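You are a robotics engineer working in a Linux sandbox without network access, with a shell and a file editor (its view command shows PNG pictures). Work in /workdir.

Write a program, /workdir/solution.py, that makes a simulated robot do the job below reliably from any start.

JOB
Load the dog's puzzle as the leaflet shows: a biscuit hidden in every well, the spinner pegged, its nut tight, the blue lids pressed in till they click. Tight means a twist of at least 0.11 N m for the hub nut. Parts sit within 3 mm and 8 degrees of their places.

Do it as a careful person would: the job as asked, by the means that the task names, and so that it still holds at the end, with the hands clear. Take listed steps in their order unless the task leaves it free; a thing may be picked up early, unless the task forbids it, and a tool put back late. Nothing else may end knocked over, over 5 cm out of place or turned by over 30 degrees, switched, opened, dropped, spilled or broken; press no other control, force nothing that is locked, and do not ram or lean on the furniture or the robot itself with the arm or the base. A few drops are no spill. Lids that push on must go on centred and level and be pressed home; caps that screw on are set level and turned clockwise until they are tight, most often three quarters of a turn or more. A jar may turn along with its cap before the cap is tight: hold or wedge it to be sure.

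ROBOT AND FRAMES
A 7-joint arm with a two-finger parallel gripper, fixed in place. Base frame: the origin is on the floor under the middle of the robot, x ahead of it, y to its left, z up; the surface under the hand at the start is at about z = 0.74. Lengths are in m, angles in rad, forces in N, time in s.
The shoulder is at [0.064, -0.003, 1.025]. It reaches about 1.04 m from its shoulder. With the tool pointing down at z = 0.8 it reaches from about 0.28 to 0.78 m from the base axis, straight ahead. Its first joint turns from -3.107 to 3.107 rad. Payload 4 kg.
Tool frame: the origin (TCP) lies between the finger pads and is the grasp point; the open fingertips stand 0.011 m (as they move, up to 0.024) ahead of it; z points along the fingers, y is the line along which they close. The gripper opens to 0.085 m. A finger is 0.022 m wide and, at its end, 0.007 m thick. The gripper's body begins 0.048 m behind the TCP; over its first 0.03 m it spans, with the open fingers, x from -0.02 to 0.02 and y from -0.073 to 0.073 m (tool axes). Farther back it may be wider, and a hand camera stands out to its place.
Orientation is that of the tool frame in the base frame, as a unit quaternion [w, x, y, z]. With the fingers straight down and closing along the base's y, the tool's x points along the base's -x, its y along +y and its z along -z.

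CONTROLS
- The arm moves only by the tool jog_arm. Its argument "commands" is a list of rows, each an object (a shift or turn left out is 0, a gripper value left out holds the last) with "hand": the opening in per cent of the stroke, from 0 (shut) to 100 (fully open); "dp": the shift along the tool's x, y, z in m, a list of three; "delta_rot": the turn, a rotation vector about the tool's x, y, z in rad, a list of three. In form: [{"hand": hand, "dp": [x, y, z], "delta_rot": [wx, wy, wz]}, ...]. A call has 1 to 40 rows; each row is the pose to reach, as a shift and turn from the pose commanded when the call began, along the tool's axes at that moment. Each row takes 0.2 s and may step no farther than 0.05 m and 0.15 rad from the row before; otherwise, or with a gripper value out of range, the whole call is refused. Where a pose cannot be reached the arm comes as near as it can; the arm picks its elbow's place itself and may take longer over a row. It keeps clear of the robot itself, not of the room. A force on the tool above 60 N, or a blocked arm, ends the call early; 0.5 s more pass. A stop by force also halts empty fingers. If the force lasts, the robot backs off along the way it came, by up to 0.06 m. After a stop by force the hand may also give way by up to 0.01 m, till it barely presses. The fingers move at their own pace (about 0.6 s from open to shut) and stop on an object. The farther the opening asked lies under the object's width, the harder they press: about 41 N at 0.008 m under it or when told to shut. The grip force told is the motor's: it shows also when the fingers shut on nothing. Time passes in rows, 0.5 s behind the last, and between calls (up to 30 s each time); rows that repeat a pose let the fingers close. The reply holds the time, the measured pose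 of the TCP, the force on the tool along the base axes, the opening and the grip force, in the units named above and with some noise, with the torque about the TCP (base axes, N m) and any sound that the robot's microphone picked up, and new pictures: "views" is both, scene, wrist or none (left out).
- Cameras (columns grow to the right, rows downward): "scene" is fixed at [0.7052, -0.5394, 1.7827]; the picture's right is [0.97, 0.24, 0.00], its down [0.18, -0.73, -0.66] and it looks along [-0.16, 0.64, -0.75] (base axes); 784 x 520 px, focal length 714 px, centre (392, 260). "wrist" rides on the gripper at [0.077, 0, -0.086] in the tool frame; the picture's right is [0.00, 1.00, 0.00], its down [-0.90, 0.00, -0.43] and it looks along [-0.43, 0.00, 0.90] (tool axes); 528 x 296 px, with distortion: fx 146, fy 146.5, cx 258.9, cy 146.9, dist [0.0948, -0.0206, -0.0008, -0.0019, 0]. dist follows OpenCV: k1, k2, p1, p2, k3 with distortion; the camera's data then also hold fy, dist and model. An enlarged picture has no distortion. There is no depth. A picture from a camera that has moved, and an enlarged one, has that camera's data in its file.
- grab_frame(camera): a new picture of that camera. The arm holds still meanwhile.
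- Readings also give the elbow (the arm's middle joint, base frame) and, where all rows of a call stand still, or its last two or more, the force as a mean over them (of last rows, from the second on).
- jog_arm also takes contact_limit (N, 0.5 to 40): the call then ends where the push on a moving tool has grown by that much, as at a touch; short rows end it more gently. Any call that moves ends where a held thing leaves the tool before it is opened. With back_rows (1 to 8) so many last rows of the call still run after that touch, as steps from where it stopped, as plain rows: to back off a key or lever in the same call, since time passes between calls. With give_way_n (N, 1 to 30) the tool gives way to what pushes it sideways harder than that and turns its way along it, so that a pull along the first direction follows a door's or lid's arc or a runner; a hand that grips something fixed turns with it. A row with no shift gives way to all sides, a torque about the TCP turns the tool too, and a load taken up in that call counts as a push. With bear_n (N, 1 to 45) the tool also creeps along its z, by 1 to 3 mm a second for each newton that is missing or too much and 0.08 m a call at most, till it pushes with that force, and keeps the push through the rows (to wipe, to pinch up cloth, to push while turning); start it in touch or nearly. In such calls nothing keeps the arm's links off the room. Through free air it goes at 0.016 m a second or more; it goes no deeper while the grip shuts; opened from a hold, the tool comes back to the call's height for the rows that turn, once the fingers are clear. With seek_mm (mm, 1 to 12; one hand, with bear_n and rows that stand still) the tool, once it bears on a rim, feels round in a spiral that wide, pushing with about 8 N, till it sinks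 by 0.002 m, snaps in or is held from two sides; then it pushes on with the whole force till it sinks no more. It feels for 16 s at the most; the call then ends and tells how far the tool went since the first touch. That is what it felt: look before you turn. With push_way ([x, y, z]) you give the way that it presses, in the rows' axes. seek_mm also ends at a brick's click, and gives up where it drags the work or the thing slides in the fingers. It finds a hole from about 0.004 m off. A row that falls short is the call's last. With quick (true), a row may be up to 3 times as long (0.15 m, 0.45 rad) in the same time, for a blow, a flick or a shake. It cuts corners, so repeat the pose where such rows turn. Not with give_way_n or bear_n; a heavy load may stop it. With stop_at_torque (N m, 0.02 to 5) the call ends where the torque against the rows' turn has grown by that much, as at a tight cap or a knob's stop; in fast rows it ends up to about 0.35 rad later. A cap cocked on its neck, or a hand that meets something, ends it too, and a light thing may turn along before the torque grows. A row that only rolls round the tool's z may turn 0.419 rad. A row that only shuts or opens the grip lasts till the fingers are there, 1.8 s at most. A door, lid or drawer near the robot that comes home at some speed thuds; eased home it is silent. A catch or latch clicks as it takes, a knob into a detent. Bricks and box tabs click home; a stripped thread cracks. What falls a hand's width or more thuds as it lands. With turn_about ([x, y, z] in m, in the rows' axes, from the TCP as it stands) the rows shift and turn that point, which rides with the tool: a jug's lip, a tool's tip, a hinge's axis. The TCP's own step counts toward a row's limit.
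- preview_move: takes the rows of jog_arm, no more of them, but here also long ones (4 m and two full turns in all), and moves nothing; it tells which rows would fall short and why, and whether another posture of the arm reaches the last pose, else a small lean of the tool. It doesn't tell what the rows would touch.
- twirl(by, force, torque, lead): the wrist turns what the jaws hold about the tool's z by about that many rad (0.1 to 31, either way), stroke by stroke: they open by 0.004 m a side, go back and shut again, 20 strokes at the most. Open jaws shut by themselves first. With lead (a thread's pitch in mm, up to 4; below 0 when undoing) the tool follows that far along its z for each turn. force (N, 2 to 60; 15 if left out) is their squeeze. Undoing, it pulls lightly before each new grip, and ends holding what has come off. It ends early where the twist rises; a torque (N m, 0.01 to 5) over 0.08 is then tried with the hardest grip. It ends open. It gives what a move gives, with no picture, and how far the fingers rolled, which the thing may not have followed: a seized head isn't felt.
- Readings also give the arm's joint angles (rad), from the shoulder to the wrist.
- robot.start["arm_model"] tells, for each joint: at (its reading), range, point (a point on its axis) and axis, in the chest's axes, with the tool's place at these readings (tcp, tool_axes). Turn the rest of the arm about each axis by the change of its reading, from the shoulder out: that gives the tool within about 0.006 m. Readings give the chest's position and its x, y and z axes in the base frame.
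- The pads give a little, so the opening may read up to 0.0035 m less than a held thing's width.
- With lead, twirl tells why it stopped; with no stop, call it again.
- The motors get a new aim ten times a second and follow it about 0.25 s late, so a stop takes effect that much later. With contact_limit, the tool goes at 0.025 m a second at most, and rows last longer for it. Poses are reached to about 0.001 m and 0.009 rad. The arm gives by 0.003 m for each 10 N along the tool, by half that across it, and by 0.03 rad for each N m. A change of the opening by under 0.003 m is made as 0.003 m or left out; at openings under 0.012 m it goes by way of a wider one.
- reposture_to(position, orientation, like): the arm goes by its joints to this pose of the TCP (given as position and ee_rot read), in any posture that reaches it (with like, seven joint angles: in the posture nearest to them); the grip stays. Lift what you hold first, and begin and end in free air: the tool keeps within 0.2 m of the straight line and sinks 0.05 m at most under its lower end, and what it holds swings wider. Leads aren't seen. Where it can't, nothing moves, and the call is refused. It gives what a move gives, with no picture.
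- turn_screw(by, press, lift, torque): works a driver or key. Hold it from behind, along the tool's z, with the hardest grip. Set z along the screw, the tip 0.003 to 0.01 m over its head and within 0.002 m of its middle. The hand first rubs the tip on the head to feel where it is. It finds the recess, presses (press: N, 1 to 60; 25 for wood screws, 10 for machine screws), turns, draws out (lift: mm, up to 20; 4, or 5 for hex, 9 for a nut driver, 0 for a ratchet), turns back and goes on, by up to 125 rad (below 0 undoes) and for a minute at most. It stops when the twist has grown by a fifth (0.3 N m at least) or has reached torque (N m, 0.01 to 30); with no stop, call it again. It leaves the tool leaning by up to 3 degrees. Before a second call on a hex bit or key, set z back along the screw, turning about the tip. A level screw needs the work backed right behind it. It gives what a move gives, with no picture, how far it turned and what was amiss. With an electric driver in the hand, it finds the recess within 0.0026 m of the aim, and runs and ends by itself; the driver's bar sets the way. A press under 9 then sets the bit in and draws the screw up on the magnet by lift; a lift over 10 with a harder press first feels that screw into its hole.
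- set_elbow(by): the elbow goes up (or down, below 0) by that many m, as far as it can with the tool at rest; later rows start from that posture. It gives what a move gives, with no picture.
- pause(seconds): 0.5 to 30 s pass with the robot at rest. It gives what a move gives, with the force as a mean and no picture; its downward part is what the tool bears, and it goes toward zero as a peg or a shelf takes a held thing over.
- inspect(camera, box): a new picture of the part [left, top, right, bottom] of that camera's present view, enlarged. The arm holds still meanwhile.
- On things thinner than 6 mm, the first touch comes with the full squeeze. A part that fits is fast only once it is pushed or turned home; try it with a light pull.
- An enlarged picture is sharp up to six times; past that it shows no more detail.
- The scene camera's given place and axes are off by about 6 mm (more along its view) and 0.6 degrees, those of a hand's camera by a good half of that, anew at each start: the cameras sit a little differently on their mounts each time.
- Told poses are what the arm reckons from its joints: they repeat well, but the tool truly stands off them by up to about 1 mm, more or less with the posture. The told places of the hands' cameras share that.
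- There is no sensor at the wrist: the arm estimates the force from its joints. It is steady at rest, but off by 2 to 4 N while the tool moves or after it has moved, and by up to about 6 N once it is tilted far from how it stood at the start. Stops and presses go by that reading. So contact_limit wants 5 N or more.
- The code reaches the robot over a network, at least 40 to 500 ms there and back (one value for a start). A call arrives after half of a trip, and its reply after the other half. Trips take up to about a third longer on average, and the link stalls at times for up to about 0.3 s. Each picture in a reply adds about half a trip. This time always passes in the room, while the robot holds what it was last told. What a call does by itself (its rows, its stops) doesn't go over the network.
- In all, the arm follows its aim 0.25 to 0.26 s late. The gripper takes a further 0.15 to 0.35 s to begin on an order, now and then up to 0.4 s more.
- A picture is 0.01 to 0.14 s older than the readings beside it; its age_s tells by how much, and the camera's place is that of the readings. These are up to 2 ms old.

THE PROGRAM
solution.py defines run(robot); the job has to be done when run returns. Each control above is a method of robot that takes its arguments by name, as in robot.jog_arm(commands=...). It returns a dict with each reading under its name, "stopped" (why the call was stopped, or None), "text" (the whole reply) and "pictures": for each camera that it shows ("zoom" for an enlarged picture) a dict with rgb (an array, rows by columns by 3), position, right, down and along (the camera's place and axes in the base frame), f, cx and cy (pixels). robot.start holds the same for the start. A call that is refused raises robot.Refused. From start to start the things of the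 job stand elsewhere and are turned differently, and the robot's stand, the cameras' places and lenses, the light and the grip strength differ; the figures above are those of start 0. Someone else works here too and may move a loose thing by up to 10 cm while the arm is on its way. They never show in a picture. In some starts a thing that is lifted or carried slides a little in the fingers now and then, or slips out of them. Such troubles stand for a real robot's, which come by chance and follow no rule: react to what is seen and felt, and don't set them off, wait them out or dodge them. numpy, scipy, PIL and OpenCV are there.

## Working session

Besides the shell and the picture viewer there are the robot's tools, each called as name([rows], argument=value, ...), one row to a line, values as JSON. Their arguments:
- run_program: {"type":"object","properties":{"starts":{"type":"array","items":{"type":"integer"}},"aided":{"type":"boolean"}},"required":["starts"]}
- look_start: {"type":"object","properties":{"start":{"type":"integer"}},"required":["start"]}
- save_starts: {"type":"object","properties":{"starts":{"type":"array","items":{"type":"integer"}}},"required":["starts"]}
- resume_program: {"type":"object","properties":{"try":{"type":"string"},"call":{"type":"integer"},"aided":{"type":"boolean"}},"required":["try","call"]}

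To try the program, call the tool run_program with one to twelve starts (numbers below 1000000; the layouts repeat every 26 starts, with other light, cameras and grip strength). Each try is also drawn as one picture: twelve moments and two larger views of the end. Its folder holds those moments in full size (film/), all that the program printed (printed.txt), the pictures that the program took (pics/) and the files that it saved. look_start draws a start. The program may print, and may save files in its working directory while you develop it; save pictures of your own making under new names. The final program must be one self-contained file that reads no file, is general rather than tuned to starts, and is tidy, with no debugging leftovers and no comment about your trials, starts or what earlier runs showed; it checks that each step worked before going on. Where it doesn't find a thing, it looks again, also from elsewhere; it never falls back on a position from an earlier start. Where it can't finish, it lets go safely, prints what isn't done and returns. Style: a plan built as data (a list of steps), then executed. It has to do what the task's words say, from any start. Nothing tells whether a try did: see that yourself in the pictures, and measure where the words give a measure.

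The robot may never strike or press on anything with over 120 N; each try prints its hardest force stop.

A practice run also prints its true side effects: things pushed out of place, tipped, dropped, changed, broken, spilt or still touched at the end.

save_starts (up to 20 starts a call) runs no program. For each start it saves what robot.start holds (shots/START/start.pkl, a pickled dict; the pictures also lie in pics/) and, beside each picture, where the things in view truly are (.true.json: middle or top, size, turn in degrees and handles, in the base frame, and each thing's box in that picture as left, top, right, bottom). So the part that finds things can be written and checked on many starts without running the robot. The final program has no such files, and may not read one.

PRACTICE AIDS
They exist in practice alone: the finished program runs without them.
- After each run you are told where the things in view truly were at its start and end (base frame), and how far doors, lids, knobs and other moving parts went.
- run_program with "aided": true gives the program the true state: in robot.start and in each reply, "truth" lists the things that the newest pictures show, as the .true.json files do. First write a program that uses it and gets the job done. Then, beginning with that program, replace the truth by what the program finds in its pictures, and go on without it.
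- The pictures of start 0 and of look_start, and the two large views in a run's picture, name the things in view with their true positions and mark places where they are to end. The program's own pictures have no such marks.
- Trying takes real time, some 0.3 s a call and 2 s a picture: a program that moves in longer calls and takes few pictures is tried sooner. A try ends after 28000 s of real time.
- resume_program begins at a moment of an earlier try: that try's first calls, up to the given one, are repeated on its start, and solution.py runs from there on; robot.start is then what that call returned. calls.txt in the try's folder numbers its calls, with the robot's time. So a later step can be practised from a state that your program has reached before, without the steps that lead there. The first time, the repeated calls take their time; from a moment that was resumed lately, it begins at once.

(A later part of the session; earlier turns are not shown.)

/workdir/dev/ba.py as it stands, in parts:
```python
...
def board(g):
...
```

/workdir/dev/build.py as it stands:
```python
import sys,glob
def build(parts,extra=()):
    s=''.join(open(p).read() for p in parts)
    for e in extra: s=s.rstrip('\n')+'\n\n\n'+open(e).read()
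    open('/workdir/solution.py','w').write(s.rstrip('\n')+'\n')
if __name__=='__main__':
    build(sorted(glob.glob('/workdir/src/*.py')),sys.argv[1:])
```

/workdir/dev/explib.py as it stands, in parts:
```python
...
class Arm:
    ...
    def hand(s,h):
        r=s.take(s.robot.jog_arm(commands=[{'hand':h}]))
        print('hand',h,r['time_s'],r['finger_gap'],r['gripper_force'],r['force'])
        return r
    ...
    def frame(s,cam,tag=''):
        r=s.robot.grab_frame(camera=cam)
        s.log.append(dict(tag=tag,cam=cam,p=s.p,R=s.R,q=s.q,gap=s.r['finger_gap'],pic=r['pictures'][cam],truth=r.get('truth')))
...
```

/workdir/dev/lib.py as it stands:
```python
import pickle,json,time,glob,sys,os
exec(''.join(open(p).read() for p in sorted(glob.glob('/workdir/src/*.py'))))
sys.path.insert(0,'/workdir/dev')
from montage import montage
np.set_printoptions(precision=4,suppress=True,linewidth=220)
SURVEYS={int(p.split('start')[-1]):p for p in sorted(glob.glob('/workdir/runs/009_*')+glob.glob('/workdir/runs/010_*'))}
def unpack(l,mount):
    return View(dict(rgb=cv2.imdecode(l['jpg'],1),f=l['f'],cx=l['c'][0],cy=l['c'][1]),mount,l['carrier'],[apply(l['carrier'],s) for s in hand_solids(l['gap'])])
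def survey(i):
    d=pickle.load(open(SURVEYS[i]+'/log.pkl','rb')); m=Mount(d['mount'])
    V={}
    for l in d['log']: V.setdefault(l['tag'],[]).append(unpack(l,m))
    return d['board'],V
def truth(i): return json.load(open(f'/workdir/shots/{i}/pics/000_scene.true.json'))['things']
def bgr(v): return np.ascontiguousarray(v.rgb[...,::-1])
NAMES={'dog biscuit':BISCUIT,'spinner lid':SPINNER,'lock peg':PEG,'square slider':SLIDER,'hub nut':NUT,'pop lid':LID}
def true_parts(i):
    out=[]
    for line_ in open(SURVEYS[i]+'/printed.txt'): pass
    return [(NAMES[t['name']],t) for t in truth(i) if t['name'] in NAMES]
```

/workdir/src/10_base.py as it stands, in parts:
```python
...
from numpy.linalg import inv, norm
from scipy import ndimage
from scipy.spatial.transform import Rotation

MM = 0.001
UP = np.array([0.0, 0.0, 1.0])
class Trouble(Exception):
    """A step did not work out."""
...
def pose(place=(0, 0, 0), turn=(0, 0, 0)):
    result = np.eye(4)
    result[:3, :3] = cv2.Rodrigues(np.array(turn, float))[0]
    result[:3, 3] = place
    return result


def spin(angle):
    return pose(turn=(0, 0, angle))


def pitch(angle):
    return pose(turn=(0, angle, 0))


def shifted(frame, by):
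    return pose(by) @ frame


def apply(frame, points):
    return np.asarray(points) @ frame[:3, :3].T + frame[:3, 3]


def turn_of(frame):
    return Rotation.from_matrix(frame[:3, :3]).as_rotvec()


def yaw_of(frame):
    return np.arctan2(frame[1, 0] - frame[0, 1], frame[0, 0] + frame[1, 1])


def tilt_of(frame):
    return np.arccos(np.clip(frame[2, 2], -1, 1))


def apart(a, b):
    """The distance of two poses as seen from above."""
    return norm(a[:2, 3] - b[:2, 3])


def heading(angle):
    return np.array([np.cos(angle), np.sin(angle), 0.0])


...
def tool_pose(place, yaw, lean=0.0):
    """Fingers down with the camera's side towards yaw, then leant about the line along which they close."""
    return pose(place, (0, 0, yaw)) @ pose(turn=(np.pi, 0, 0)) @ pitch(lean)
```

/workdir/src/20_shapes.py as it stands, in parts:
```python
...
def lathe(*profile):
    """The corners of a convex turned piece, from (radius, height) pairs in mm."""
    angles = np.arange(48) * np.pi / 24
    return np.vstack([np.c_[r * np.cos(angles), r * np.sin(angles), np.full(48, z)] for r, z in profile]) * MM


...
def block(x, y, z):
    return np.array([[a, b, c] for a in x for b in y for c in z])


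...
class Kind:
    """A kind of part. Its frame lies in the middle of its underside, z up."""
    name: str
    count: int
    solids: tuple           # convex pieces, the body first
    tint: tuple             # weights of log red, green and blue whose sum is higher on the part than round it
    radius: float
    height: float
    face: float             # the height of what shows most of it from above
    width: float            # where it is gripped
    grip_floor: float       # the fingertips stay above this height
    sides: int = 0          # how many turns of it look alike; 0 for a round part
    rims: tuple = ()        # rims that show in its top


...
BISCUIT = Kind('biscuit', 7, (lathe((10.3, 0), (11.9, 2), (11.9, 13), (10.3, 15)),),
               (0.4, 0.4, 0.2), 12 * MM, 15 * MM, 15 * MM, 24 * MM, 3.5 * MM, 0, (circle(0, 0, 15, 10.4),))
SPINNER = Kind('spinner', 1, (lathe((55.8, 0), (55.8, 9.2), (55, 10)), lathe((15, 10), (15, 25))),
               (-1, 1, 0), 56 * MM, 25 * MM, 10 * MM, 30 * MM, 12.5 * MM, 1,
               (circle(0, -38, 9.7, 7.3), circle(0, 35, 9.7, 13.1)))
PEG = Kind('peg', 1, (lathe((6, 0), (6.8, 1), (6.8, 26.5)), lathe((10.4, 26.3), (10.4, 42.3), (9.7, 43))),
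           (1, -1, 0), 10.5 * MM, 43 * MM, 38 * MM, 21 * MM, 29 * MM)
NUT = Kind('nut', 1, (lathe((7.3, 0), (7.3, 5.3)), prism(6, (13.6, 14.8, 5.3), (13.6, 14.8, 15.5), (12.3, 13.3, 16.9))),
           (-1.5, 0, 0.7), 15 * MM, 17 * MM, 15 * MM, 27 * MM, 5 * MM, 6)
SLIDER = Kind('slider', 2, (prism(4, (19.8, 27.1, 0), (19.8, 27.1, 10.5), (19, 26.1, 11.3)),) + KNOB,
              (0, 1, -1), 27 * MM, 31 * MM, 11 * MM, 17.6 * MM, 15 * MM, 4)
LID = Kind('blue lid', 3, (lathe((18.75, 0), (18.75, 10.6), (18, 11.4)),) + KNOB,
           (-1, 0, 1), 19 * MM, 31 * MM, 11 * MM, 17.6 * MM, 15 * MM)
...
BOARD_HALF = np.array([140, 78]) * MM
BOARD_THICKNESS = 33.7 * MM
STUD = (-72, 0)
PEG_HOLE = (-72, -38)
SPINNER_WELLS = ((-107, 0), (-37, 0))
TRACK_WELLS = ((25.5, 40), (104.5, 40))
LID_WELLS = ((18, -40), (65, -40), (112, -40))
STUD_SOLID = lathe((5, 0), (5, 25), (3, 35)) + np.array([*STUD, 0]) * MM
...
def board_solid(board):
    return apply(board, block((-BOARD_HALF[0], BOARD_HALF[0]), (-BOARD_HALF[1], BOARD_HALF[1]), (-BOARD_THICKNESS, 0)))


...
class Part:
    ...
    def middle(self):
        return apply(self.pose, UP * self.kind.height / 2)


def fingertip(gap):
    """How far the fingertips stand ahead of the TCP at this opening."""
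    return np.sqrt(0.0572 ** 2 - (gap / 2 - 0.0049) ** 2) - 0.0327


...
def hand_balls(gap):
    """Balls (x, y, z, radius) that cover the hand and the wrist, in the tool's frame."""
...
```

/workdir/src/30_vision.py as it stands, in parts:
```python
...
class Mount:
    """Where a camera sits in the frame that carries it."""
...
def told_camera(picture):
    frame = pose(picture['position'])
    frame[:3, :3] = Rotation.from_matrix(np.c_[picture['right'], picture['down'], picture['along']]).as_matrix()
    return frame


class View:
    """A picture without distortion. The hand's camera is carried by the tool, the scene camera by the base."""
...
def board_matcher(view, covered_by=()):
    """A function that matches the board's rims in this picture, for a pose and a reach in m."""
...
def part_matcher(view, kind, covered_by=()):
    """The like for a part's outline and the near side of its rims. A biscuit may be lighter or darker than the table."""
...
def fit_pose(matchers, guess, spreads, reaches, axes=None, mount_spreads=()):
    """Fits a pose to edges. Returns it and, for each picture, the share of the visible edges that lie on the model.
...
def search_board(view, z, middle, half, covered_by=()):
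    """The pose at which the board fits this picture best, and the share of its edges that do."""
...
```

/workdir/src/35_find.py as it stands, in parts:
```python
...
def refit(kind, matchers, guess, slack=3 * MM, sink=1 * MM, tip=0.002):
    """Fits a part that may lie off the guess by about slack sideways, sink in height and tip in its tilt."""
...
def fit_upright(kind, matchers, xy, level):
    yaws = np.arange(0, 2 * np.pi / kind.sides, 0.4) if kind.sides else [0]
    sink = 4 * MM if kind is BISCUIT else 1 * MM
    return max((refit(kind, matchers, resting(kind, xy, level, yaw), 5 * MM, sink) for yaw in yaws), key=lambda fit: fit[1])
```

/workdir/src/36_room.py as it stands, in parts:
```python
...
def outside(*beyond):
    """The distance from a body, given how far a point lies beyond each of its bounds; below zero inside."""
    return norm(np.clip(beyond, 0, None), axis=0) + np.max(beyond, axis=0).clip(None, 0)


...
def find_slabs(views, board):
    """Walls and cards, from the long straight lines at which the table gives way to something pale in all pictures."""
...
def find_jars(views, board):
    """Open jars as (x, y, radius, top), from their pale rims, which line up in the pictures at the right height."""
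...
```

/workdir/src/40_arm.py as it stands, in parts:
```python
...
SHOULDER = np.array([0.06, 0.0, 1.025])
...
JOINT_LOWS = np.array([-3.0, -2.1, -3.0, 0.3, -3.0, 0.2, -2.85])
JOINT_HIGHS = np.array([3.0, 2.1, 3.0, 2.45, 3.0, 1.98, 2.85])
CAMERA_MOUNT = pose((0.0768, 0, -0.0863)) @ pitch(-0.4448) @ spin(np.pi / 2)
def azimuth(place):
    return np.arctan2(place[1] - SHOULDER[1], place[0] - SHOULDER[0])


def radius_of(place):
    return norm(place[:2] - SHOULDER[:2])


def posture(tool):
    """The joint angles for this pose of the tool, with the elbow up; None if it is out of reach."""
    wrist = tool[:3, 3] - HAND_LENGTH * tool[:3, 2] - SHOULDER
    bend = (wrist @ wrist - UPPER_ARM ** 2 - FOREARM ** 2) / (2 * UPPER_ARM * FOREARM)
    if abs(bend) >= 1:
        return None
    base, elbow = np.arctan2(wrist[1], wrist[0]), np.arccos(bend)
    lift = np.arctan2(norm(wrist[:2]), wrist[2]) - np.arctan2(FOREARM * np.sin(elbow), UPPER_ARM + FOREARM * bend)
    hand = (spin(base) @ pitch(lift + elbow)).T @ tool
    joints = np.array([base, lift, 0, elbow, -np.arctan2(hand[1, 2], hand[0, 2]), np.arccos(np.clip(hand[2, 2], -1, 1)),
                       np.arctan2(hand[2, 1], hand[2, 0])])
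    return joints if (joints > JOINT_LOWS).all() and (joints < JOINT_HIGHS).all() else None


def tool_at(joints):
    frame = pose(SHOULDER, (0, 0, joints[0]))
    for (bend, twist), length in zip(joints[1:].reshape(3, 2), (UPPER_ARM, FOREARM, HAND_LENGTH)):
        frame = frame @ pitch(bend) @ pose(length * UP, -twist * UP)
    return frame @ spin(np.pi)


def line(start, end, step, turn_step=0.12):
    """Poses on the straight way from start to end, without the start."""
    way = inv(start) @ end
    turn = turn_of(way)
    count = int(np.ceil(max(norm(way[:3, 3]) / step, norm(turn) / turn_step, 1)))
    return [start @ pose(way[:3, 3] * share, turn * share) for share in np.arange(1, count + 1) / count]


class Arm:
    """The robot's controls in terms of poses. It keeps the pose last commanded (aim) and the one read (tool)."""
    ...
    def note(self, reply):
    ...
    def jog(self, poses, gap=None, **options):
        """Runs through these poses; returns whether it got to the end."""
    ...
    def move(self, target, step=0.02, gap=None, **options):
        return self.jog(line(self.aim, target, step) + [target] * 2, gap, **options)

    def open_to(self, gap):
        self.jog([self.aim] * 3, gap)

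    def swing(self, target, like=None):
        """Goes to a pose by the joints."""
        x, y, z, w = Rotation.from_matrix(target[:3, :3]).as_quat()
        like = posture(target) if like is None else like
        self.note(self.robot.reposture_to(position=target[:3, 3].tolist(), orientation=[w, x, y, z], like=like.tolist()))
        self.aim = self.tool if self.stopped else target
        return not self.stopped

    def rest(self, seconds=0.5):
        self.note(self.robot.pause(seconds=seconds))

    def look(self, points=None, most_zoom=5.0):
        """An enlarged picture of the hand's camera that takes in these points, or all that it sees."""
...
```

View /workdir/start0/pics/000_scene.png

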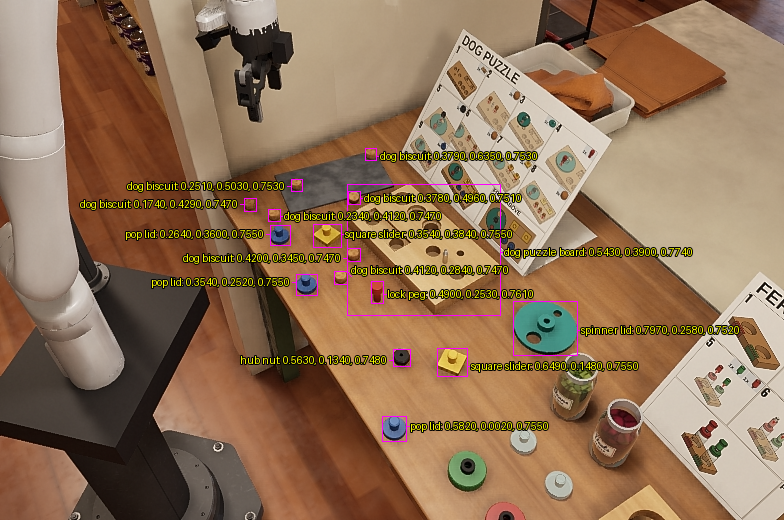

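```bash
cd /workdir; cat > src/45_plan.py <<'EOF'
# ------------------------------------------------------------------------------------------------- ways and grips

HOVER = 0.05            # how far the hand rises straight up from a grip
PLAY = 6 * MM           # between each open finger and the part
LEANS = np.r_[0, np.arange(-0.75, -0.1, 0.15), np.arange(0.15, 1.0, 0.1)]
YAWS = np.arange(36) * np.pi / 18


class Room:
    """What is known to stand on the table. Seated parts are kept in the board's frame."""

    def __init__(self, board):
        self.board = board
        self.slabs, self.jars, self.loose, self.seated = [], [], [], []

    @property
    def table(self):
        return self.board[2, 3] - BOARD_THICKNESS

    def parts_in_board(self):
        return [Part(part.kind, self.board @ part.pose) for part in self.seated]

    def big_solids(self):
        jars = [lathe((r / MM, self.table / MM), (r / MM, top / MM)) + (x, y, 0) for x, y, r, top in self.jars]
        return [board_solid(self.board)] + [slab.solid() for slab in self.slabs] + jars

    def posts(self, without):
        """Upright cylinders (x, y, radius, top) round the jars, the stud and the parts, with a margin."""
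        solids = [apply(self.board, STUD_SOLID)]
        for part in self.loose + self.parts_in_board():
            if without is None or part.kind is not without.kind or apart(part.pose, without.pose) > 5 * MM:
                solids += part.solids()
        posts = [(x, y, radius + 8 * MM, top + 8 * MM) for x, y, radius, top in self.jars]
        for solid in solids:
            middle = solid.mean(axis=0)[:2]
            posts.append((*middle, norm(solid[:, :2] - middle, axis=1).max() + 2 * MM, solid[:, 2].max() + 2 * MM))
        return posts

    def clearance(self, tools, balls, without=None, floor=0.0):
        """For each pose of the tool, how far the balls that it carries keep from everything and from a floor."""
        points = np.concatenate([apply(tool, balls[:, :3]) for tool in tools])
        radii = np.tile(balls[:, 3], len(tools))
        x, y, z = apply(inv(self.board), points).T
        distances = [outside(abs(x) - BOARD_HALF[0], abs(y) - BOARD_HALF[1], z) - 2 * MM]
        distances += [slab.distances(points) - 8 * MM for slab in self.slabs]
        distances += [outside(norm(points[:, :2] - (x, y), axis=1) - radius, points[:, 2] - top)
                      for x, y, radius, top in self.posts(without)]
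        distances.append(points[:, 2] - self.table - np.where(radii > 0.02, max(floor, 0.02), floor or -1))
        return (np.min(distances, axis=0) - radii).reshape(len(tools), -1).min(axis=1)

    def costs(self, tools, gap, without=None):
        """How awkward it is to work at each of these poses; infinite where it can't be done."""
        clearance = self.clearance(tools, hand_balls(gap), without)
        costs = np.where(clearance < 0, np.inf, (1 - clearance.clip(0, 0.012) / 0.012) ** 2)
        for index in np.flatnonzero(clearance >= 0):
            costs[index] += strain(tools[index])
        return costs


def strain(tool):
    """How awkward this pose and the way straight up from it are for the arm."""
    low, high = posture(tool), posture(shifted(tool, HOVER * UP))
    if low is None or high is None or abs(low - high).max() > 1:
        return np.inf
    lean = np.pi - tilt_of(tool)
    return 3 * lean ** 2 + 4 * max(0, 0.7 - high[3]) ** 2 + 0.02 * low[6] ** 2 + max(0, abs(low[6]) - 2.3) ** 2


def grip_at(part, yaw, lean):
    """The tool's pose for gripping a part: the low corners of the pads reach down as far as is safe."""
    kind = part.kind
    spot = apply(part.pose, kind.waist * UP)
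    spot[2] = np.vstack(part.solids())[:, 2].min() + (kind.grip_floor if part.upright() else 7 * MM)
    across = -7 * MM * np.clip(lean / 0.35, -1, 1)
    spot[2] += (11 * MM - abs(across)) * abs(np.sin(lean))
    return tool_pose(spot, yaw, lean) @ pose((-across, 0, -fingertip(kind.width)))


def grip_yaws(part):
    """The directions in which the pads lie flat on the part."""
    if not part.upright():
        return np.arctan2(part.pose[1, 2], part.pose[0, 2]) + np.array([0, np.pi])
    if part.kind is NUT:
        return yaw_of(part.pose) + np.pi / 2 + np.arange(6) * np.pi / 3
    return YAWS


def seatings(kind, seat, hold):
    """The tool's poses that bring a part, held at hold in the tool's frame, to a seat; and what each costs extra."""
    yaws = np.arange(4) * np.pi / 2 if kind is SLIDER else YAWS
    about = pose(apply(hold, UP * kind.height / 2))
    tips = (0, -0.3, 0.3) if kind is BISCUIT else (0,)
    tools = [seat @ spin(yaw) @ inv(hold) @ about @ pitch(tip) @ inv(about) for tip in tips for yaw in yaws]
    extra = np.repeat(np.abs(tips) * 5, len(yaws))
    if kind is SPINNER:
        extra = extra + 1.5 * (yaws != 0)
    return tools, extra


def best_seating(room, kind, seat, hold):
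    """The cost and the tool's pose of the best way to bring a held part to a seat."""
    tools, extra = seatings(kind, seat, hold)
    costs = room.costs(tools, kind.width + PLAY) + extra
    return costs.min(), tools[costs.argmin()]


def best_grip(room, part, seat=None, leans=LEANS):
    """The cost and the tool's pose of the best grip on a part, among those that let it be brought to the seat."""
    tools = [grip_at(part, yaw, lean) for lean in leans for yaw in grip_yaws(part)]
    costs = room.costs(tools, part.kind.width + 2 * PLAY, part)
    best, known = (np.inf, None), {}
    for index in np.argsort(costs):
        if costs[index] >= best[0]:
            break
        hold = inv(tools[index]) @ part.pose
        alike = index if part.kind in (SPINNER, SLIDER) else round(hold[0, 2], 2)
        if alike not in known:
            known[alike] = 0 if seat is None else best_seating(room, part.kind, seat, hold)[0]
        if costs[index] + known[alike] < best[0]:
            best = (costs[index] + known[alike], tools[index])
    return best


def held_balls(held):
    """Balls that cover a part in the hand."""
    if held is None:
        return np.zeros((0, 4))
    points = np.vstack([solid[::4] for solid in held.solids()])
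    return np.c_[points, np.full(len(points), 2 * MM)]


def sweep(start, end):
    """The tool's poses on the way from one posture to another."""
    count = int(np.ceil(abs(end - start) @ (40, 40, 20, 30, 15, 15, 9))) + 1
    return [tool_at(start + (end - start) * share) for share in np.arange(1, count + 1) / count]


def find_way(room, start, goal, balls):
    """Postures that lead from one pose of the tool to another clear of everything, as low as that can be done."""
    ends = [posture(start, slack=0.15), posture(goal)]
    if ends[0] is None or ends[1] is None:
        raise Trouble('the place is out of reach')
    nodes = list(ends)
    for tool, joints in zip((start, goal), ends):
        inward = -heading(azimuth(tool[:3, 3]))
        nodes += [posture(shifted(tool, rise * UP + back * inward))
                  for rise, back in ((0.04, 0), (0.04, 0.03), (0.11, 0.03), (0.11, 0.12), (0.2, 0.1))]
        nodes.append(posture(tool_pose(home_of(room.board), azimuth(room.board[:3, 3]) + np.clip(joints[6], -2.8, 2.8))))
    nodes = [node for node in nodes if node is not None]
    floor = 0.04
    least = min(4 * MM, room.clearance([start, goal], balls, floor=floor).min() - 1 * MM)
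    lengths = np.array([[0.3 + norm((a - b) * (1, 1, 1, 1, 0.4, 0.4, 0.2)) for a in nodes] for b in nodes])
    while True:
        totals, before = dijkstra(lengths, indices=0, return_predecessors=True)
        if not np.isfinite(totals[1]):
            raise Trouble('there is no clear way')
        way = [1]
        while way[0]:
            way.insert(0, before[way[0]])
        legs = [sweep(nodes[a], nodes[b]) for a, b in zip(way, way[1:])]
        blocked = [index for index, leg in enumerate(legs) if room.clearance(leg, balls, floor=floor).min() < least]
        if not blocked:
            return [tool for leg in legs for tool in leg]
        for index in blocked:
            lengths[way[index], way[index + 1]] = np.inf


def home_of(board):
    """A place in free air on the near side of the board."""
    middle = board[:3, 3]
    return SHOULDER + heading(azimuth(middle)) * min(radius_of(middle) - 0.12, 0.5) + UP * (middle[2] + 0.297 - SHOULDER[2])


EOF
python - <<'EOF'
import re
p='/workdir/src/10_base.py'; s=open(p).read()
s=s.replace("from scipy import ndimage\n","from scipy import ndimage\nfrom scipy.sparse.csgraph import dijkstra\n"); open(p,'w').write(s)
p='/workdir/src/20_shapes.py'; s=open(p).read()
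s=s.replace("""    width: float            # where it is gripped
""","""    waist: float            # the height at which it is gripped
    width: float            # its width there
""")
s=s.replace("12 * MM, 15 * MM, 15 * MM, 24 * MM, 3.5 * MM, 0,","12 * MM, 15 * MM, 15 * MM, 7.5 * MM, 24 * MM, 3.5 * MM, 0,")
s=s.replace("56 * MM, 25 * MM, 10 * MM, 30 * MM,","56 * MM, 25 * MM, 10 * MM, 18 * MM, 30 * MM,")
s=s.replace("10.5 * MM, 43 * MM, 38 * MM, 21 * MM,","10.5 * MM, 43 * MM, 38 * MM, 34 * MM, 21 * MM,")
s=s.replace("15 * MM, 17 * MM, 15 * MM, 27 * MM,","15 * MM, 17 * MM, 15 * MM, 10.5 * MM, 27 * MM,")
s=s.replace("31 * MM, 11 * MM, 17.6 * MM,","31 * MM, 11 * MM, 25 * MM, 17.6 * MM,")
s=s.replace("""        return apply(self.pose, UP * self.kind.height / 2)
""","""        return apply(self.pose, UP * self.kind.height / 2)

    def upright(self):
        return tilt_of(self.pose) < 0.13
""")
open(p,'w').write(s)
p='/workdir/src/40_arm.py'; s=open(p).read()
s=s.replace("def posture(tool):","def posture(tool, slack=0.0):")
s=s.replace("(joints > JOINT_LOWS).all() and (joints < JOINT_HIGHS).all()","(joints > JOINT_LOWS - slack).all() and (joints < JOINT_HIGHS + slack).all()")
open(p,'w').write(s)
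EOF
python - <<'EOF'
import json
for t in json.load(open('/workdir/shots/0/pics/000_scene.true.json'))['things'][:6]: print(t)
EOF
cat dev/oldlog.py; cat dev/montage.py
```

```text
{'name': 'dog puzzle board', 'centre': [0.543, 0.39, 0.774], 'size': [0.28, 0.156, 0.068], 'yaw': 140.0, 'tilt': 0, 'foot_top_z': [0.74, 0.809], 'box': [347, 184, 500, 315]}
{'name': 'dog biscuit', 'centre': [0.174, 0.429, 0.747], 'size': [0.024, 0.024, 0.015], 'yaw': 36.0, 'tilt': 0, 'foot_top_z': [0.74, 0.755], 'box': [244, 198, 256, 211]}
{'name': 'dog biscuit', 'centre': [0.412, 0.284, 0.747], 'size': [0.024, 0.024, 0.015], 'yaw': 138.0, 'tilt': 0, 'foot_top_z': [0.74, 0.755], 'box': [334, 271, 347, 284]}
{'name': 'dog biscuit', 'centre': [0.378, 0.496, 0.751], 'size': [0.024, 0.024, 0.015], 'yaw': -134.0, 'tilt': 21, 'foot_top_z': [0.739, 0.763], 'box': [348, 191, 360, 204]}
{'name': 'dog biscuit', 'centre': [0.234, 0.412, 0.747], 'size': [0.024, 0.024, 0.015], 'yaw': 149.0, 'tilt': 0, 'foot_top_z': [0.74, 0.755], 'box': [268, 209, 280, 221]}
{'name': 'dog biscuit', 'centre': [0.251, 0.503, 0.753], 'size': [0.024, 0.024, 0.015], 'yaw': 18.0, 'tilt': 0, 'foot_top_z': [0.746, 0.761], 'box': [291, 179, 302, 191]}
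exec(open('/workdir/dev/lib.py').read())
NAMES={'dog biscuit':BISCUIT,'spinner lid':SPINNER,'lock peg':PEG,'square slider':SLIDER,'hub nut':NUT,'pop lid':LID}
def old(run):
    L=pickle.load(open(f'/workdir/runs/{run}/log.pkl','rb')); m=Mount(CAMERA_MOUNT)
    for l in L:
        if l.get('cam','wrist')!='wrist' or 'dist' in l['pic']: continue
        c=told_camera(l['pic'])@inv(CAMERA_MOUNT)
        if 'p' in l: c[:3,3]=l['p']
        l['view']=View(l['pic'],m,c,[apply(c,s) for s in hand_solids(l.get('gap',0.085))])
    return L,m
def draw(v,frame,solids,rims=None,k=2):
    im=cv2.resize(bgr(v),None,fx=k,fy=k,interpolation=cv2.INTER_CUBIC)
    px=outline_samples(v,frame,solids)[1]
    if rims is not None and len(rims): px=np.vstack([px,rim_samples(v,frame,np.vstack(rims))[1]])
    for u in px: cv2.circle(im,tuple(int(round(x*16)) for x in (u+0.5)*k-0.5),14,(255,0,255),-1,cv2.LINE_AA,4)
    return im
def crop(im,v,point,half,k=2,size=330):
    u=(v.project(point)+0.5)*k; h=int(half*v.scale(point)*k)
    return cv2.resize(cv2.getRectSubPix(im,(2*h,2*h),tuple(map(float,u))),(size,size),interpolation=cv2.INTER_AREA)
import sys,cv2,numpy as np
def montage(files,cols,out,scale=1.0):
    ims=[cv2.imread(f) if isinstance(f,str) else f for f in files]
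    h=max(i.shape[0] for i in ims); w=max(i.shape[1] for i in ims)
    rows=(len(ims)+cols-1)//cols
    M=np.zeros((rows*h,cols*w,3),np.uint8)
    for k,i in enumerate(ims):
        M[k//cols*h:k//cols*h+i.shape[0],k%cols*w:k%cols*w+i.shape[1]]=i
    if scale!=1: M=cv2.resize(M,None,fx=scale,fy=scale,interpolation=cv2.INTER_AREA)
    cv2.imwrite(out,M)
if __name__=='__main__':
    montage(sys.argv[4:],int(sys.argv[1]),sys.argv[2],float(sys.argv[3]))
```

```bash
cd /workdir; cat > dev/x_first.py <<'EOF'
import pickle,time
np.set_printoptions(precision=4,suppress=True,linewidth=200)
NAMES={'dog biscuit':BISCUIT,'spinner lid':SPINNER,'lock peg':PEG,'square slider':SLIDER,'hub nut':NUT,'pop lid':LID}
LOG=[]
def pack(v,tag,arm,**kw):
    LOG.append(dict(tag=tag,jpg=cv2.imencode('.png',v.rgb)[1],f=v.focal,c=v.centre,carrier=v.carrier,gap=arm.gap,**kw)); return v
def mm(f): return f'{(f[:3,3]*1000).round(2)} {np.degrees(turn_of(f)).round(1)}'
def run(robot):
    try: main(robot)
    except Exception:
        import traceback; print(traceback.format_exc())
    pickle.dump(dict(log=LOG,**STATE),open('log.pkl','wb'))
    print('\n'*300+' '*2500)
STATE={}
def main(robot):
    arm=Arm(robot)
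    p=robot.start['pictures']['scene']
    board,share=search_board(View(p,Mount(told_camera(p))),0.773,(0.3,0),0.85)
    middle=board[:3,3]; az=azimuth(middle); out=heading(az)
    along=board[:3,0]*np.sign(np.cross(out,board[:3,0])[2])
    spot=home_of(board)
    home=shifted(arm.aim,spot-arm.aim[:3,3])
    raised=shifted(arm.aim,UP*max(0,1.07-arm.aim[2,3]))
    arm.jog(line(arm.aim,raised,0.03)+line(raised,home,0.04)+[home],0.0)
    side=1 if arm.joints[6]>0 else -1
    arm.swing(tool_pose(spot,az+np.clip(arm.joints[6],-2.5,2.5)))
    room=Room(board); held=None
    def travel(goal,gap=None):
        balls=np.vstack([hand_balls(max(arm.gap,gap or 0)),held_balls(held)])
        way=find_way(room,arm.aim,goal,balls)
        ok=arm.jog(way+[goal]*2,gap)
        print('  travel',len(way),ok,arm.stopped,'dq',(arm.joints-posture(goal)).round(2),'err',mm(inv(goal)@arm.tool))
    wide,tiles=[],[]
    for k in (0,1,-1):
        place=SHOULDER+out*min(radius_of(middle)-0.07,0.6)+along*k*0.18; place[2]=1.07
        travel(tool_pose(place,azimuth(place)+side*2.75,0.3)); arm.rest()
        wide.append(pack(arm.look(),'wide',arm))
        cam=arm.tool@CAMERA_MOUNT
        for u in (-1,1):
            for v in (-1,1):
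                rays=np.array([[-0.04*u,-0.03*v-0.15,1],[1.08*u,0.65*v-0.15,1]])
                tiles.append(pack(arm.look(apply(cam,rays)),'tile',arm))
    corners=apply(board,block((-0.155,0.155),(-0.09,0.09),[0]))
    base=SHOULDER+out*min(radius_of(middle)-0.07,0.62); views=[]
    for roll,h,lean in ((2.6,0.16,0),(1.4,0.11,0),(0,0.13,0),(0,0.12,0.35),(-1.4,0.11,0),(-2.6,0.16,0)):
        travel(tool_pose([base[0],base[1],0.773+h],az+side*roll,lean)); arm.rest()
        views.append(pack(arm.look(corners),'cal',arm))
    board,share=search_board(views[2],0.773,middle,0.25)
    board,shares=fit_pose([board_matcher(v) for v in views],board,(0.02,0.02,0.003,0.003,0.003,0.1),np.array([10,7,5,3,2,1,1])*MM,mount_spreads=(0.005,)*3+(0.01,)*3)
    print('board',mm(board),shares,'mount',mm(inv(CAMERA_MOUNT)@arm.mount.frame))
    STATE.update(board=board,mount=arm.mount.frame)
    room.board=board; room.slabs=find_slabs(wide,board); room.jars=find_jars(wide,board)
    print(len(room.slabs),room.jars)
    for t in robot.start['truth']:
        if t['name'] in NAMES and t['tilt']<5:
            k=NAMES[t['name']]; room.loose.append(Part(k,pose([*t['centre'][:2],room.table+(0.006 if t['foot_top_z'][0]>0.744 else 0)],(0,0,np.radians(t['yaw'])))))
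    def around(part,extra=0.012): return apply(pose(part.middle()),block(*[np.array((-1,1))*(part.kind.radius+extra)]*2,np.array((-0.5,0.5))*part.kind.height))
    def see_board(tag):
        cover=[apply(arm.tool,s) for s in held.solids()] if held else []
        cover+=[s for p in room.parts_in_board() for s in p.solids()]
        v=pack(arm.look(apply(room.board,block((-0.15,0.15),(-0.085,0.085),[0]))),tag,arm)
        b,sh=fit_pose([board_matcher(v,cover)],room.board,(0.005,0.005,1e-5,1e-5,1e-5,0.05),np.array([4,2,1,1])*MM)
        if sh[0]<0.6:
            b,s=search_board(v,room.board[2,3],room.board[:3,3],0.3,cover); print('  searched',s)
            b=pose([*b[:2,3],room.board[2,3]],(0,0,yaw_of(b)))
            v=pack(arm.look(apply(b,block((-0.15,0.15),(-0.085,0.085),[0]))),tag,arm)
            b,sh=fit_pose([board_matcher(v,cover)],b,(0.005,0.005,1e-5,1e-5,1e-5,0.05),np.array([4,2,1,1])*MM)
        d=inv(room.board)@b; print('  board moved',mm(d),sh); room.board=b
        return norm(d[:3,3])
    def put(kind,spot,level,entry):
        nonlocal held
        rel=pose(np.array([*spot,level])*MM); print('PUT',kind.name,spot)
        t0=time.time()
        options=[(best_grip(room,p,room.board@rel),p) for p in room.loose if p.kind is kind]
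        (cost,tool),part=min(options,key=lambda o:o[0][0]); print('  plan',[round(o[0][0],2) for o in options],time.time()-t0)
        gap=kind.width+2*PLAY
        travel(shifted(tool,HOVER*UP),gap); arm.rest()
        v=pack(arm.look(around(part,0.02)),'hover',arm,kind=kind.name)
        f,sh=fit_upright(kind,[part_matcher(v,kind)],part.pose[:2,3],part.pose[2,3]); print('  hover fit',mm(inv(part.pose)@f),sh); part.pose=f
        cost,tool=best_grip(room,part,room.board@rel)
        travel(shifted(tool,HOVER*UP),gap)
        arm.move(shifted(tool,0.012*UP),0.008)
        arm.move(tool,0.002,contact_limit=7); print('  down',arm.stopped,mm(inv(tool)@arm.tool))
        arm.open_to(kind.width-(0.004 if kind is BISCUIT else 0.008)); print('  gap',arm.gap,arm.text[-200:])
        v=pack(arm.look(around(part)),'grip',arm,kind=kind.name)
        f,sh=refit(kind,[part_matcher(v,kind)],part.pose,2*MM,0.3*MM,0.01); hold=inv(v.carrier)@f; print('  grip fit',mm(inv(part.pose)@f),sh,'hold',mm(hold@pose(turn=(np.pi,0,0))))
        room.loose.remove(part); held=Part(kind,hold)
        arm.move(shifted(arm.aim,HOVER*UP),0.008); print('  lifted',arm.stopped,arm.gap)
        for _ in range(2):
            cost,tool=best_seating(room,kind,room.board@rel,held.pose)
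            travel(shifted(tool,(entry-level+20)*MM*UP)); arm.rest()
            if see_board('board')<0.003: break
        here=Part(kind,arm.tool@held.pose)
        v=pack(arm.look(around(here)),'held',arm,kind=kind.name)
        f,sh=refit(kind,[part_matcher(v,kind)],v.carrier@held.pose,2*MM,2*MM,0.05); print('  held fit',mm(inv(v.carrier@held.pose)@f),sh)
        cost,tool=best_seating(room,kind,room.board@rel,held.pose)
        above=shifted(tool,(entry-level+4)*MM*UP)
        arm.move(above,0.003); err=(arm.tool-above)[:3,3]; print('  above err',err*1000)
        tool=shifted(tool,-err*(1,1,0))
        f0=arm.force
        ok=arm.move(shifted(tool,-(1 if kind is not BISCUIT else -0)*MM*UP),0.001,contact_limit=6)
        print('  lowered',arm.stopped,'at',mm(inv(room.board)@arm.tool@held.pose),arm.force-f0,'\n',arm.text)
        return rel
    def release(kind,rel):
        nonlocal held
        arm.open_to(kind.width+PLAY); held=None
        arm.move(shifted(arm.aim,HOVER*UP),0.008); arm.rest()
        verify(kind,rel)
    def verify(kind,rel):
        part=Part(kind,room.board@rel)
        v=pack(arm.look(around(part,0.02)),'verify',arm,kind=kind.name)
        f,sh=max((refit(kind,[part_matcher(v,kind)],part.pose@spin(a),2*MM,2*MM,0.02) for a in (0,0.4,0.8)),key=lambda x:x[1]); print('  verify',mm(inv(room.board)@f),sh)
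        if not any(p.kind is kind and apart(p.pose,rel)<0.001 for p in room.seated): room.seated.append(Part(kind,rel))
    for w in SPINNER_WELLS: release(BISCUIT,put(BISCUIT,w,-1,0))
    release(SPINNER,put(SPINNER,STUD,0,35))
    release(PEG,put(PEG,PEG_HOLE,-16.3,10))
    rel=put(NUT,STUD,25,35)
    for k in range(4):
        r=robot.twirl(by=12,force=15,torque=0.16,lead=1.0); arm.note(r); arm.aim=arm.tool; print('TWIRL',r['text'],mm(inv(room.board)@arm.tool@held.pose))
        if 'tight' in r['text'] or 'rose' in r['text'] or 'torque' in r['text'].split('\n')[0]: break
    release(NUT,rel)
    for w in TRACK_WELLS: release(BISCUIT,put(BISCUIT,w,-1,0))
    for w in ((26,40),(104,40)): release(SLIDER,put(SLIDER,w,-8,0))
    for w in LID_WELLS[:1]: release(BISCUIT,put(BISCUIT,w,-1,0))
    for w in LID_WELLS:
        rel=put(LID,w,-8,0)
        for k in range(3):
            arm.move(shifted(arm.aim,-0.008*UP),0.001,contact_limit=15); print('  PRESS',arm.stopped,mm(inv(room.board)@arm.tool@held.pose),arm.force,arm.text)
        release(LID,rel)
EOF
python dev/build.py dev/x_first.py; cd dev; python - <<'EOF'
exec(open('lib.py').read())
for i in range(26):
    T=truth(i); b=[t for t in T if t['name']=='dog puzzle board'][0]
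    P=[t for t in T if t['name'] in NAMES]
    print(i,round(radius_of(np.array(b['centre'])),2),len(P),'maxr',round(max(radius_of(np.array(t['centre'])) for t in P),2),'tilted',sum(t['tilt']>5 for t in P),end=' | ')
b,V=survey(0); print(V['tile'][0].rgb.shape,V['tile'][0].focal)
EOF
```

```text
0 0.62 15 maxr 0.78 tilted 1 | 1 0.59 15 maxr 0.86 tilted 0 | 2 0.64 15 maxr 0.83 tilted 1 | 3 0.72 15 maxr 0.85 tilted 0 | 4 0.61 15 maxr 0.77 tilted 1 | 5 0.56 15 maxr 0.8 tilted 0 | 6 0.66 15 maxr 0.78 tilted 1 | 7 0.6 15 maxr 0.78 tilted 0 | 8 0.54 15 maxr 0.68 tilted 1 | 9 0.64 15 maxr 0.86 tilted 2 | 10 0.52 15 maxr 0.74 tilted 1 | 11 0.63 15 maxr 0.79 tilted 2 | 12 0.69 15 maxr 0.82 tilted 1 | 13 0.56 15 maxr 0.72 tilted 1 | 14 0.64 15 maxr 0.75 tilted 0 | 15 0.58 15 maxr 0.69 tilted 0 | 16 0.57 15 maxr 0.7 tilted 0 | 17 0.59 15 maxr 0.72 tilted 0 | 18 0.61 15 maxr 0.67 tilted 0 | 19 0.68 15 maxr 0.85 tilted 1 | 20 0.61 15 maxr 0.77 tilted 0 | 21 0.58 15 maxr 0.78 tilted 0 | 22 0.61 15 maxr 0.75 tilted 0 | 23 0.66 15 maxr 0.78 tilted 0 | 24 0.62 15 maxr 0.69 tilted 2 | 25 0.65 15 maxr 0.91 tilted 1 | (296, 528, 3) 428.5
```

run_program(starts=[15], aided=true)

```text
start 15: the program ran to its end; ended at 19 s after 10 calls; force stops 0; side effects: none; picture: runs/011_start15/film.png
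truly, at the start (base frame, m): dog puzzle board middle [0.496, 0.377, 0.774], turned -46.0 degrees; dog biscuit middle [0.3, 0.435, 0.747], turned 131.0 degrees; dog biscuit middle [0.285, 0.562, 0.753], turned -32.0 degrees; dog biscuit middle [0.211, 0.307, 0.747], turned -122.0 degrees; dog biscuit middle [0.28, 0.227, 0.747], turned 148.0 degrees; dog biscuit middle [0.093, 0.536, 0.747], turned 158.0 degrees; dog biscuit middle [0.357, 0.625, 0.747], turned 147.0 degrees; dog biscuit middle [0.123, 0.418, 0.747], turned -116.0 degrees; spinner lid middle [0.704, 0.196, 0.752], turned -123.0 degrees; lock peg middle [0.577, 0.174, 0.761], turned -96.0 degrees; square slider middle [0.533, 0.115, 0.755], turned -58.0 degrees; square slider middle [0.301, 0.305, 0.755], turned 144.0 degrees; hub nut middle [0.402, 0.284, 0.748], turned -106.0 degrees; pop lid middle [0.435, 0.082, 0.755], turned 15.0 degrees; pop lid middle [0.474, 0.205, 0.755], turned 65.0 degrees; pop lid middle [0.62, 0.059, 0.755], turned 33.0 degrees
truly, at the end (base frame, m): dog puzzle board middle [0.496, 0.377, 0.774], turned -46.0 degrees; dog biscuit middle [0.3, 0.435, 0.747], turned 131.0 degrees; dog biscuit middle [0.285, 0.562, 0.753], turned -32.0 degrees; dog biscuit middle [0.211, 0.307, 0.747], turned -122.0 degrees; dog biscuit middle [0.28, 0.227, 0.747], turned 148.0 degrees; dog biscuit middle [0.093, 0.536, 0.747], turned 158.0 degrees; dog biscuit middle [0.357, 0.625, 0.747], turned 147.0 degrees; dog biscuit middle [0.123, 0.418, 0.747], turned -116.0 degrees; spinner lid middle [0.704, 0.196, 0.752], turned -123.0 degrees; lock peg middle [0.577, 0.174, 0.761], turned -96.0 degrees; square slider middle [0.533, 0.115, 0.755], turned -58.0 degrees; square slider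 middle [0.301, 0.305, 0.755], turned 144.0 degrees; hub nut middle [0.402, 0.284, 0.748], turned -106.0 degrees; pop lid middle [0.435, 0.082, 0.755], turned 15.0 degrees; pop lid middle [0.474, 0.205, 0.755], turned 65.0 degrees; pop lid middle [0.62, 0.059, 0.755], turned 33.0 degrees
```

```bash
cd /workdir; grep -v '^\s*$' runs/011_start15/printed.txt | cut -c1-260; cat runs/011_start15/calls.txt | cut -c1-200
```

```text
  travel 48 True None dq [-0.06  0.   -0.14 -0.    0.08 -0.01 -0.04] err [-0.49 -0.69  0.16] [-0.2 -0.1 -0. ]
Traceback (most recent call last):
  File "solution.py", line 908, in run
    try: main(robot)
         ~~~~^^^^^^^
  File "solution.py", line 935, in main
    travel(tool_pose(place,azimuth(place)+side*2.75,0.3)); arm.rest()
    ~~~~~~^^^^^^^^^^^^^^^^^^^^^^^^^^^^^^^^^^^^^^^^^^^^^^^
  File "solution.py", line 929, in travel
    way=find_way(room,arm.aim,goal,balls)
  File "solution.py", line 868, in find_way
    raise Trouble('the place is out of reach')
<run_path>.Trouble: the place is out of reach
1 3.3 s jog_arm
2 4.9 s reposture_to
3 13.6 s jog_arm
4 16.3 s jog_arm
5 17.5 s pause
6 17.8 s inspect
7 18.1 s inspect
8 18.4 s inspect
9 18.7 s inspect
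10 19.0 s inspect
```

```bash
cd /workdir; python - <<'EOF'
p='/workdir/dev/x_first.py'; s=open(p).read()
s=s.replace("""place=SHOULDER+out*min(radius_of(middle)-0.07,0.6)+along*k*0.18; place[2]=1.07
        travel(tool_pose(place,azimuth(place)+side*2.75,0.3))""","""R=min(radius_of(middle)-0.09,0.52); place=SHOULDER+heading(az+k*0.18/R)*R; place[2]=1.06
        travel(tool_pose(place,azimuth(place)+side*2.75,0.2))""")
open(p,'w').write(s)
EOF
python dev/build.py dev/x_first.py
```

```text
(no output)
```

run_program(starts=[15], aided=true)

```text
start 15: the program ran to its end; ended at 513 s after 191 calls; force stops 0; side effects: none; picture: runs/012_start15/film.png
truly, at the start (base frame, m): dog puzzle board middle [0.496, 0.377, 0.774], turned -46.0 degrees; dog biscuit middle [0.3, 0.435, 0.747], turned 131.0 degrees; dog biscuit middle [0.285, 0.562, 0.753], turned -32.0 degrees; dog biscuit middle [0.211, 0.307, 0.747], turned -122.0 degrees; dog biscuit middle [0.28, 0.227, 0.747], turned 148.0 degrees; dog biscuit middle [0.093, 0.536, 0.747], turned 158.0 degrees; dog biscuit middle [0.357, 0.625, 0.747], turned 147.0 degrees; dog biscuit middle [0.123, 0.418, 0.747], turned -116.0 degrees; spinner lid middle [0.704, 0.196, 0.752], turned -123.0 degrees; lock peg middle [0.577, 0.174, 0.761], turned -96.0 degrees; square slider middle [0.533, 0.115, 0.755], turned -58.0 degrees; square slider middle [0.301, 0.305, 0.755], turned 144.0 degrees; hub nut middle [0.402, 0.284, 0.748], turned -106.0 degrees; pop lid middle [0.435, 0.082, 0.755], turned 15.0 degrees; pop lid middle [0.474, 0.205, 0.755], turned 65.0 degrees; pop lid middle [0.62, 0.059, 0.755], turned 33.0 degrees
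truly, at the end (base frame, m): dog puzzle board middle [0.56, 0.343, 0.774], turned -45.0 degrees; dog biscuit middle [0.606, 0.353, 0.756], turned -74.0 degrees; dog biscuit middle [0.662, 0.297, 0.756], turned -158.0 degrees; dog biscuit middle [0.28, 0.227, 0.747], turned 148.0 degrees; dog biscuit middle [0.093, 0.536, 0.747], turned 158.0 degrees; dog biscuit middle [0.357, 0.625, 0.747], turned 147.0 degrees; spinner lid middle [0.51, 0.394, 0.787], turned -34.0 degrees; lock peg middle [0.441, 0.282, 0.75], turned -165.0 degrees; square slider middle [0.533, 0.115, 0.755], turned -58.0 degrees; square slider middle [0.301, 0.305, 0.755], turned 144.0 degrees; hub nut middle [0.611, 0.442, 0.754], turned -172.0 degrees; pop lid middle [0.435, 0.082, 0.755], turned 15.0 degrees; pop lid middle [0.474, 0.205, 0.755], turned 65.0 degrees; pop lid middle [0.62, 0.059, 0.755], turned 33.0 degrees; bean jar middle [0.778, 0.113, 0.797], turned -45.0 degrees; glass weight middle [0.714, 0.028, 0.754], turned -45.0 degrees
```

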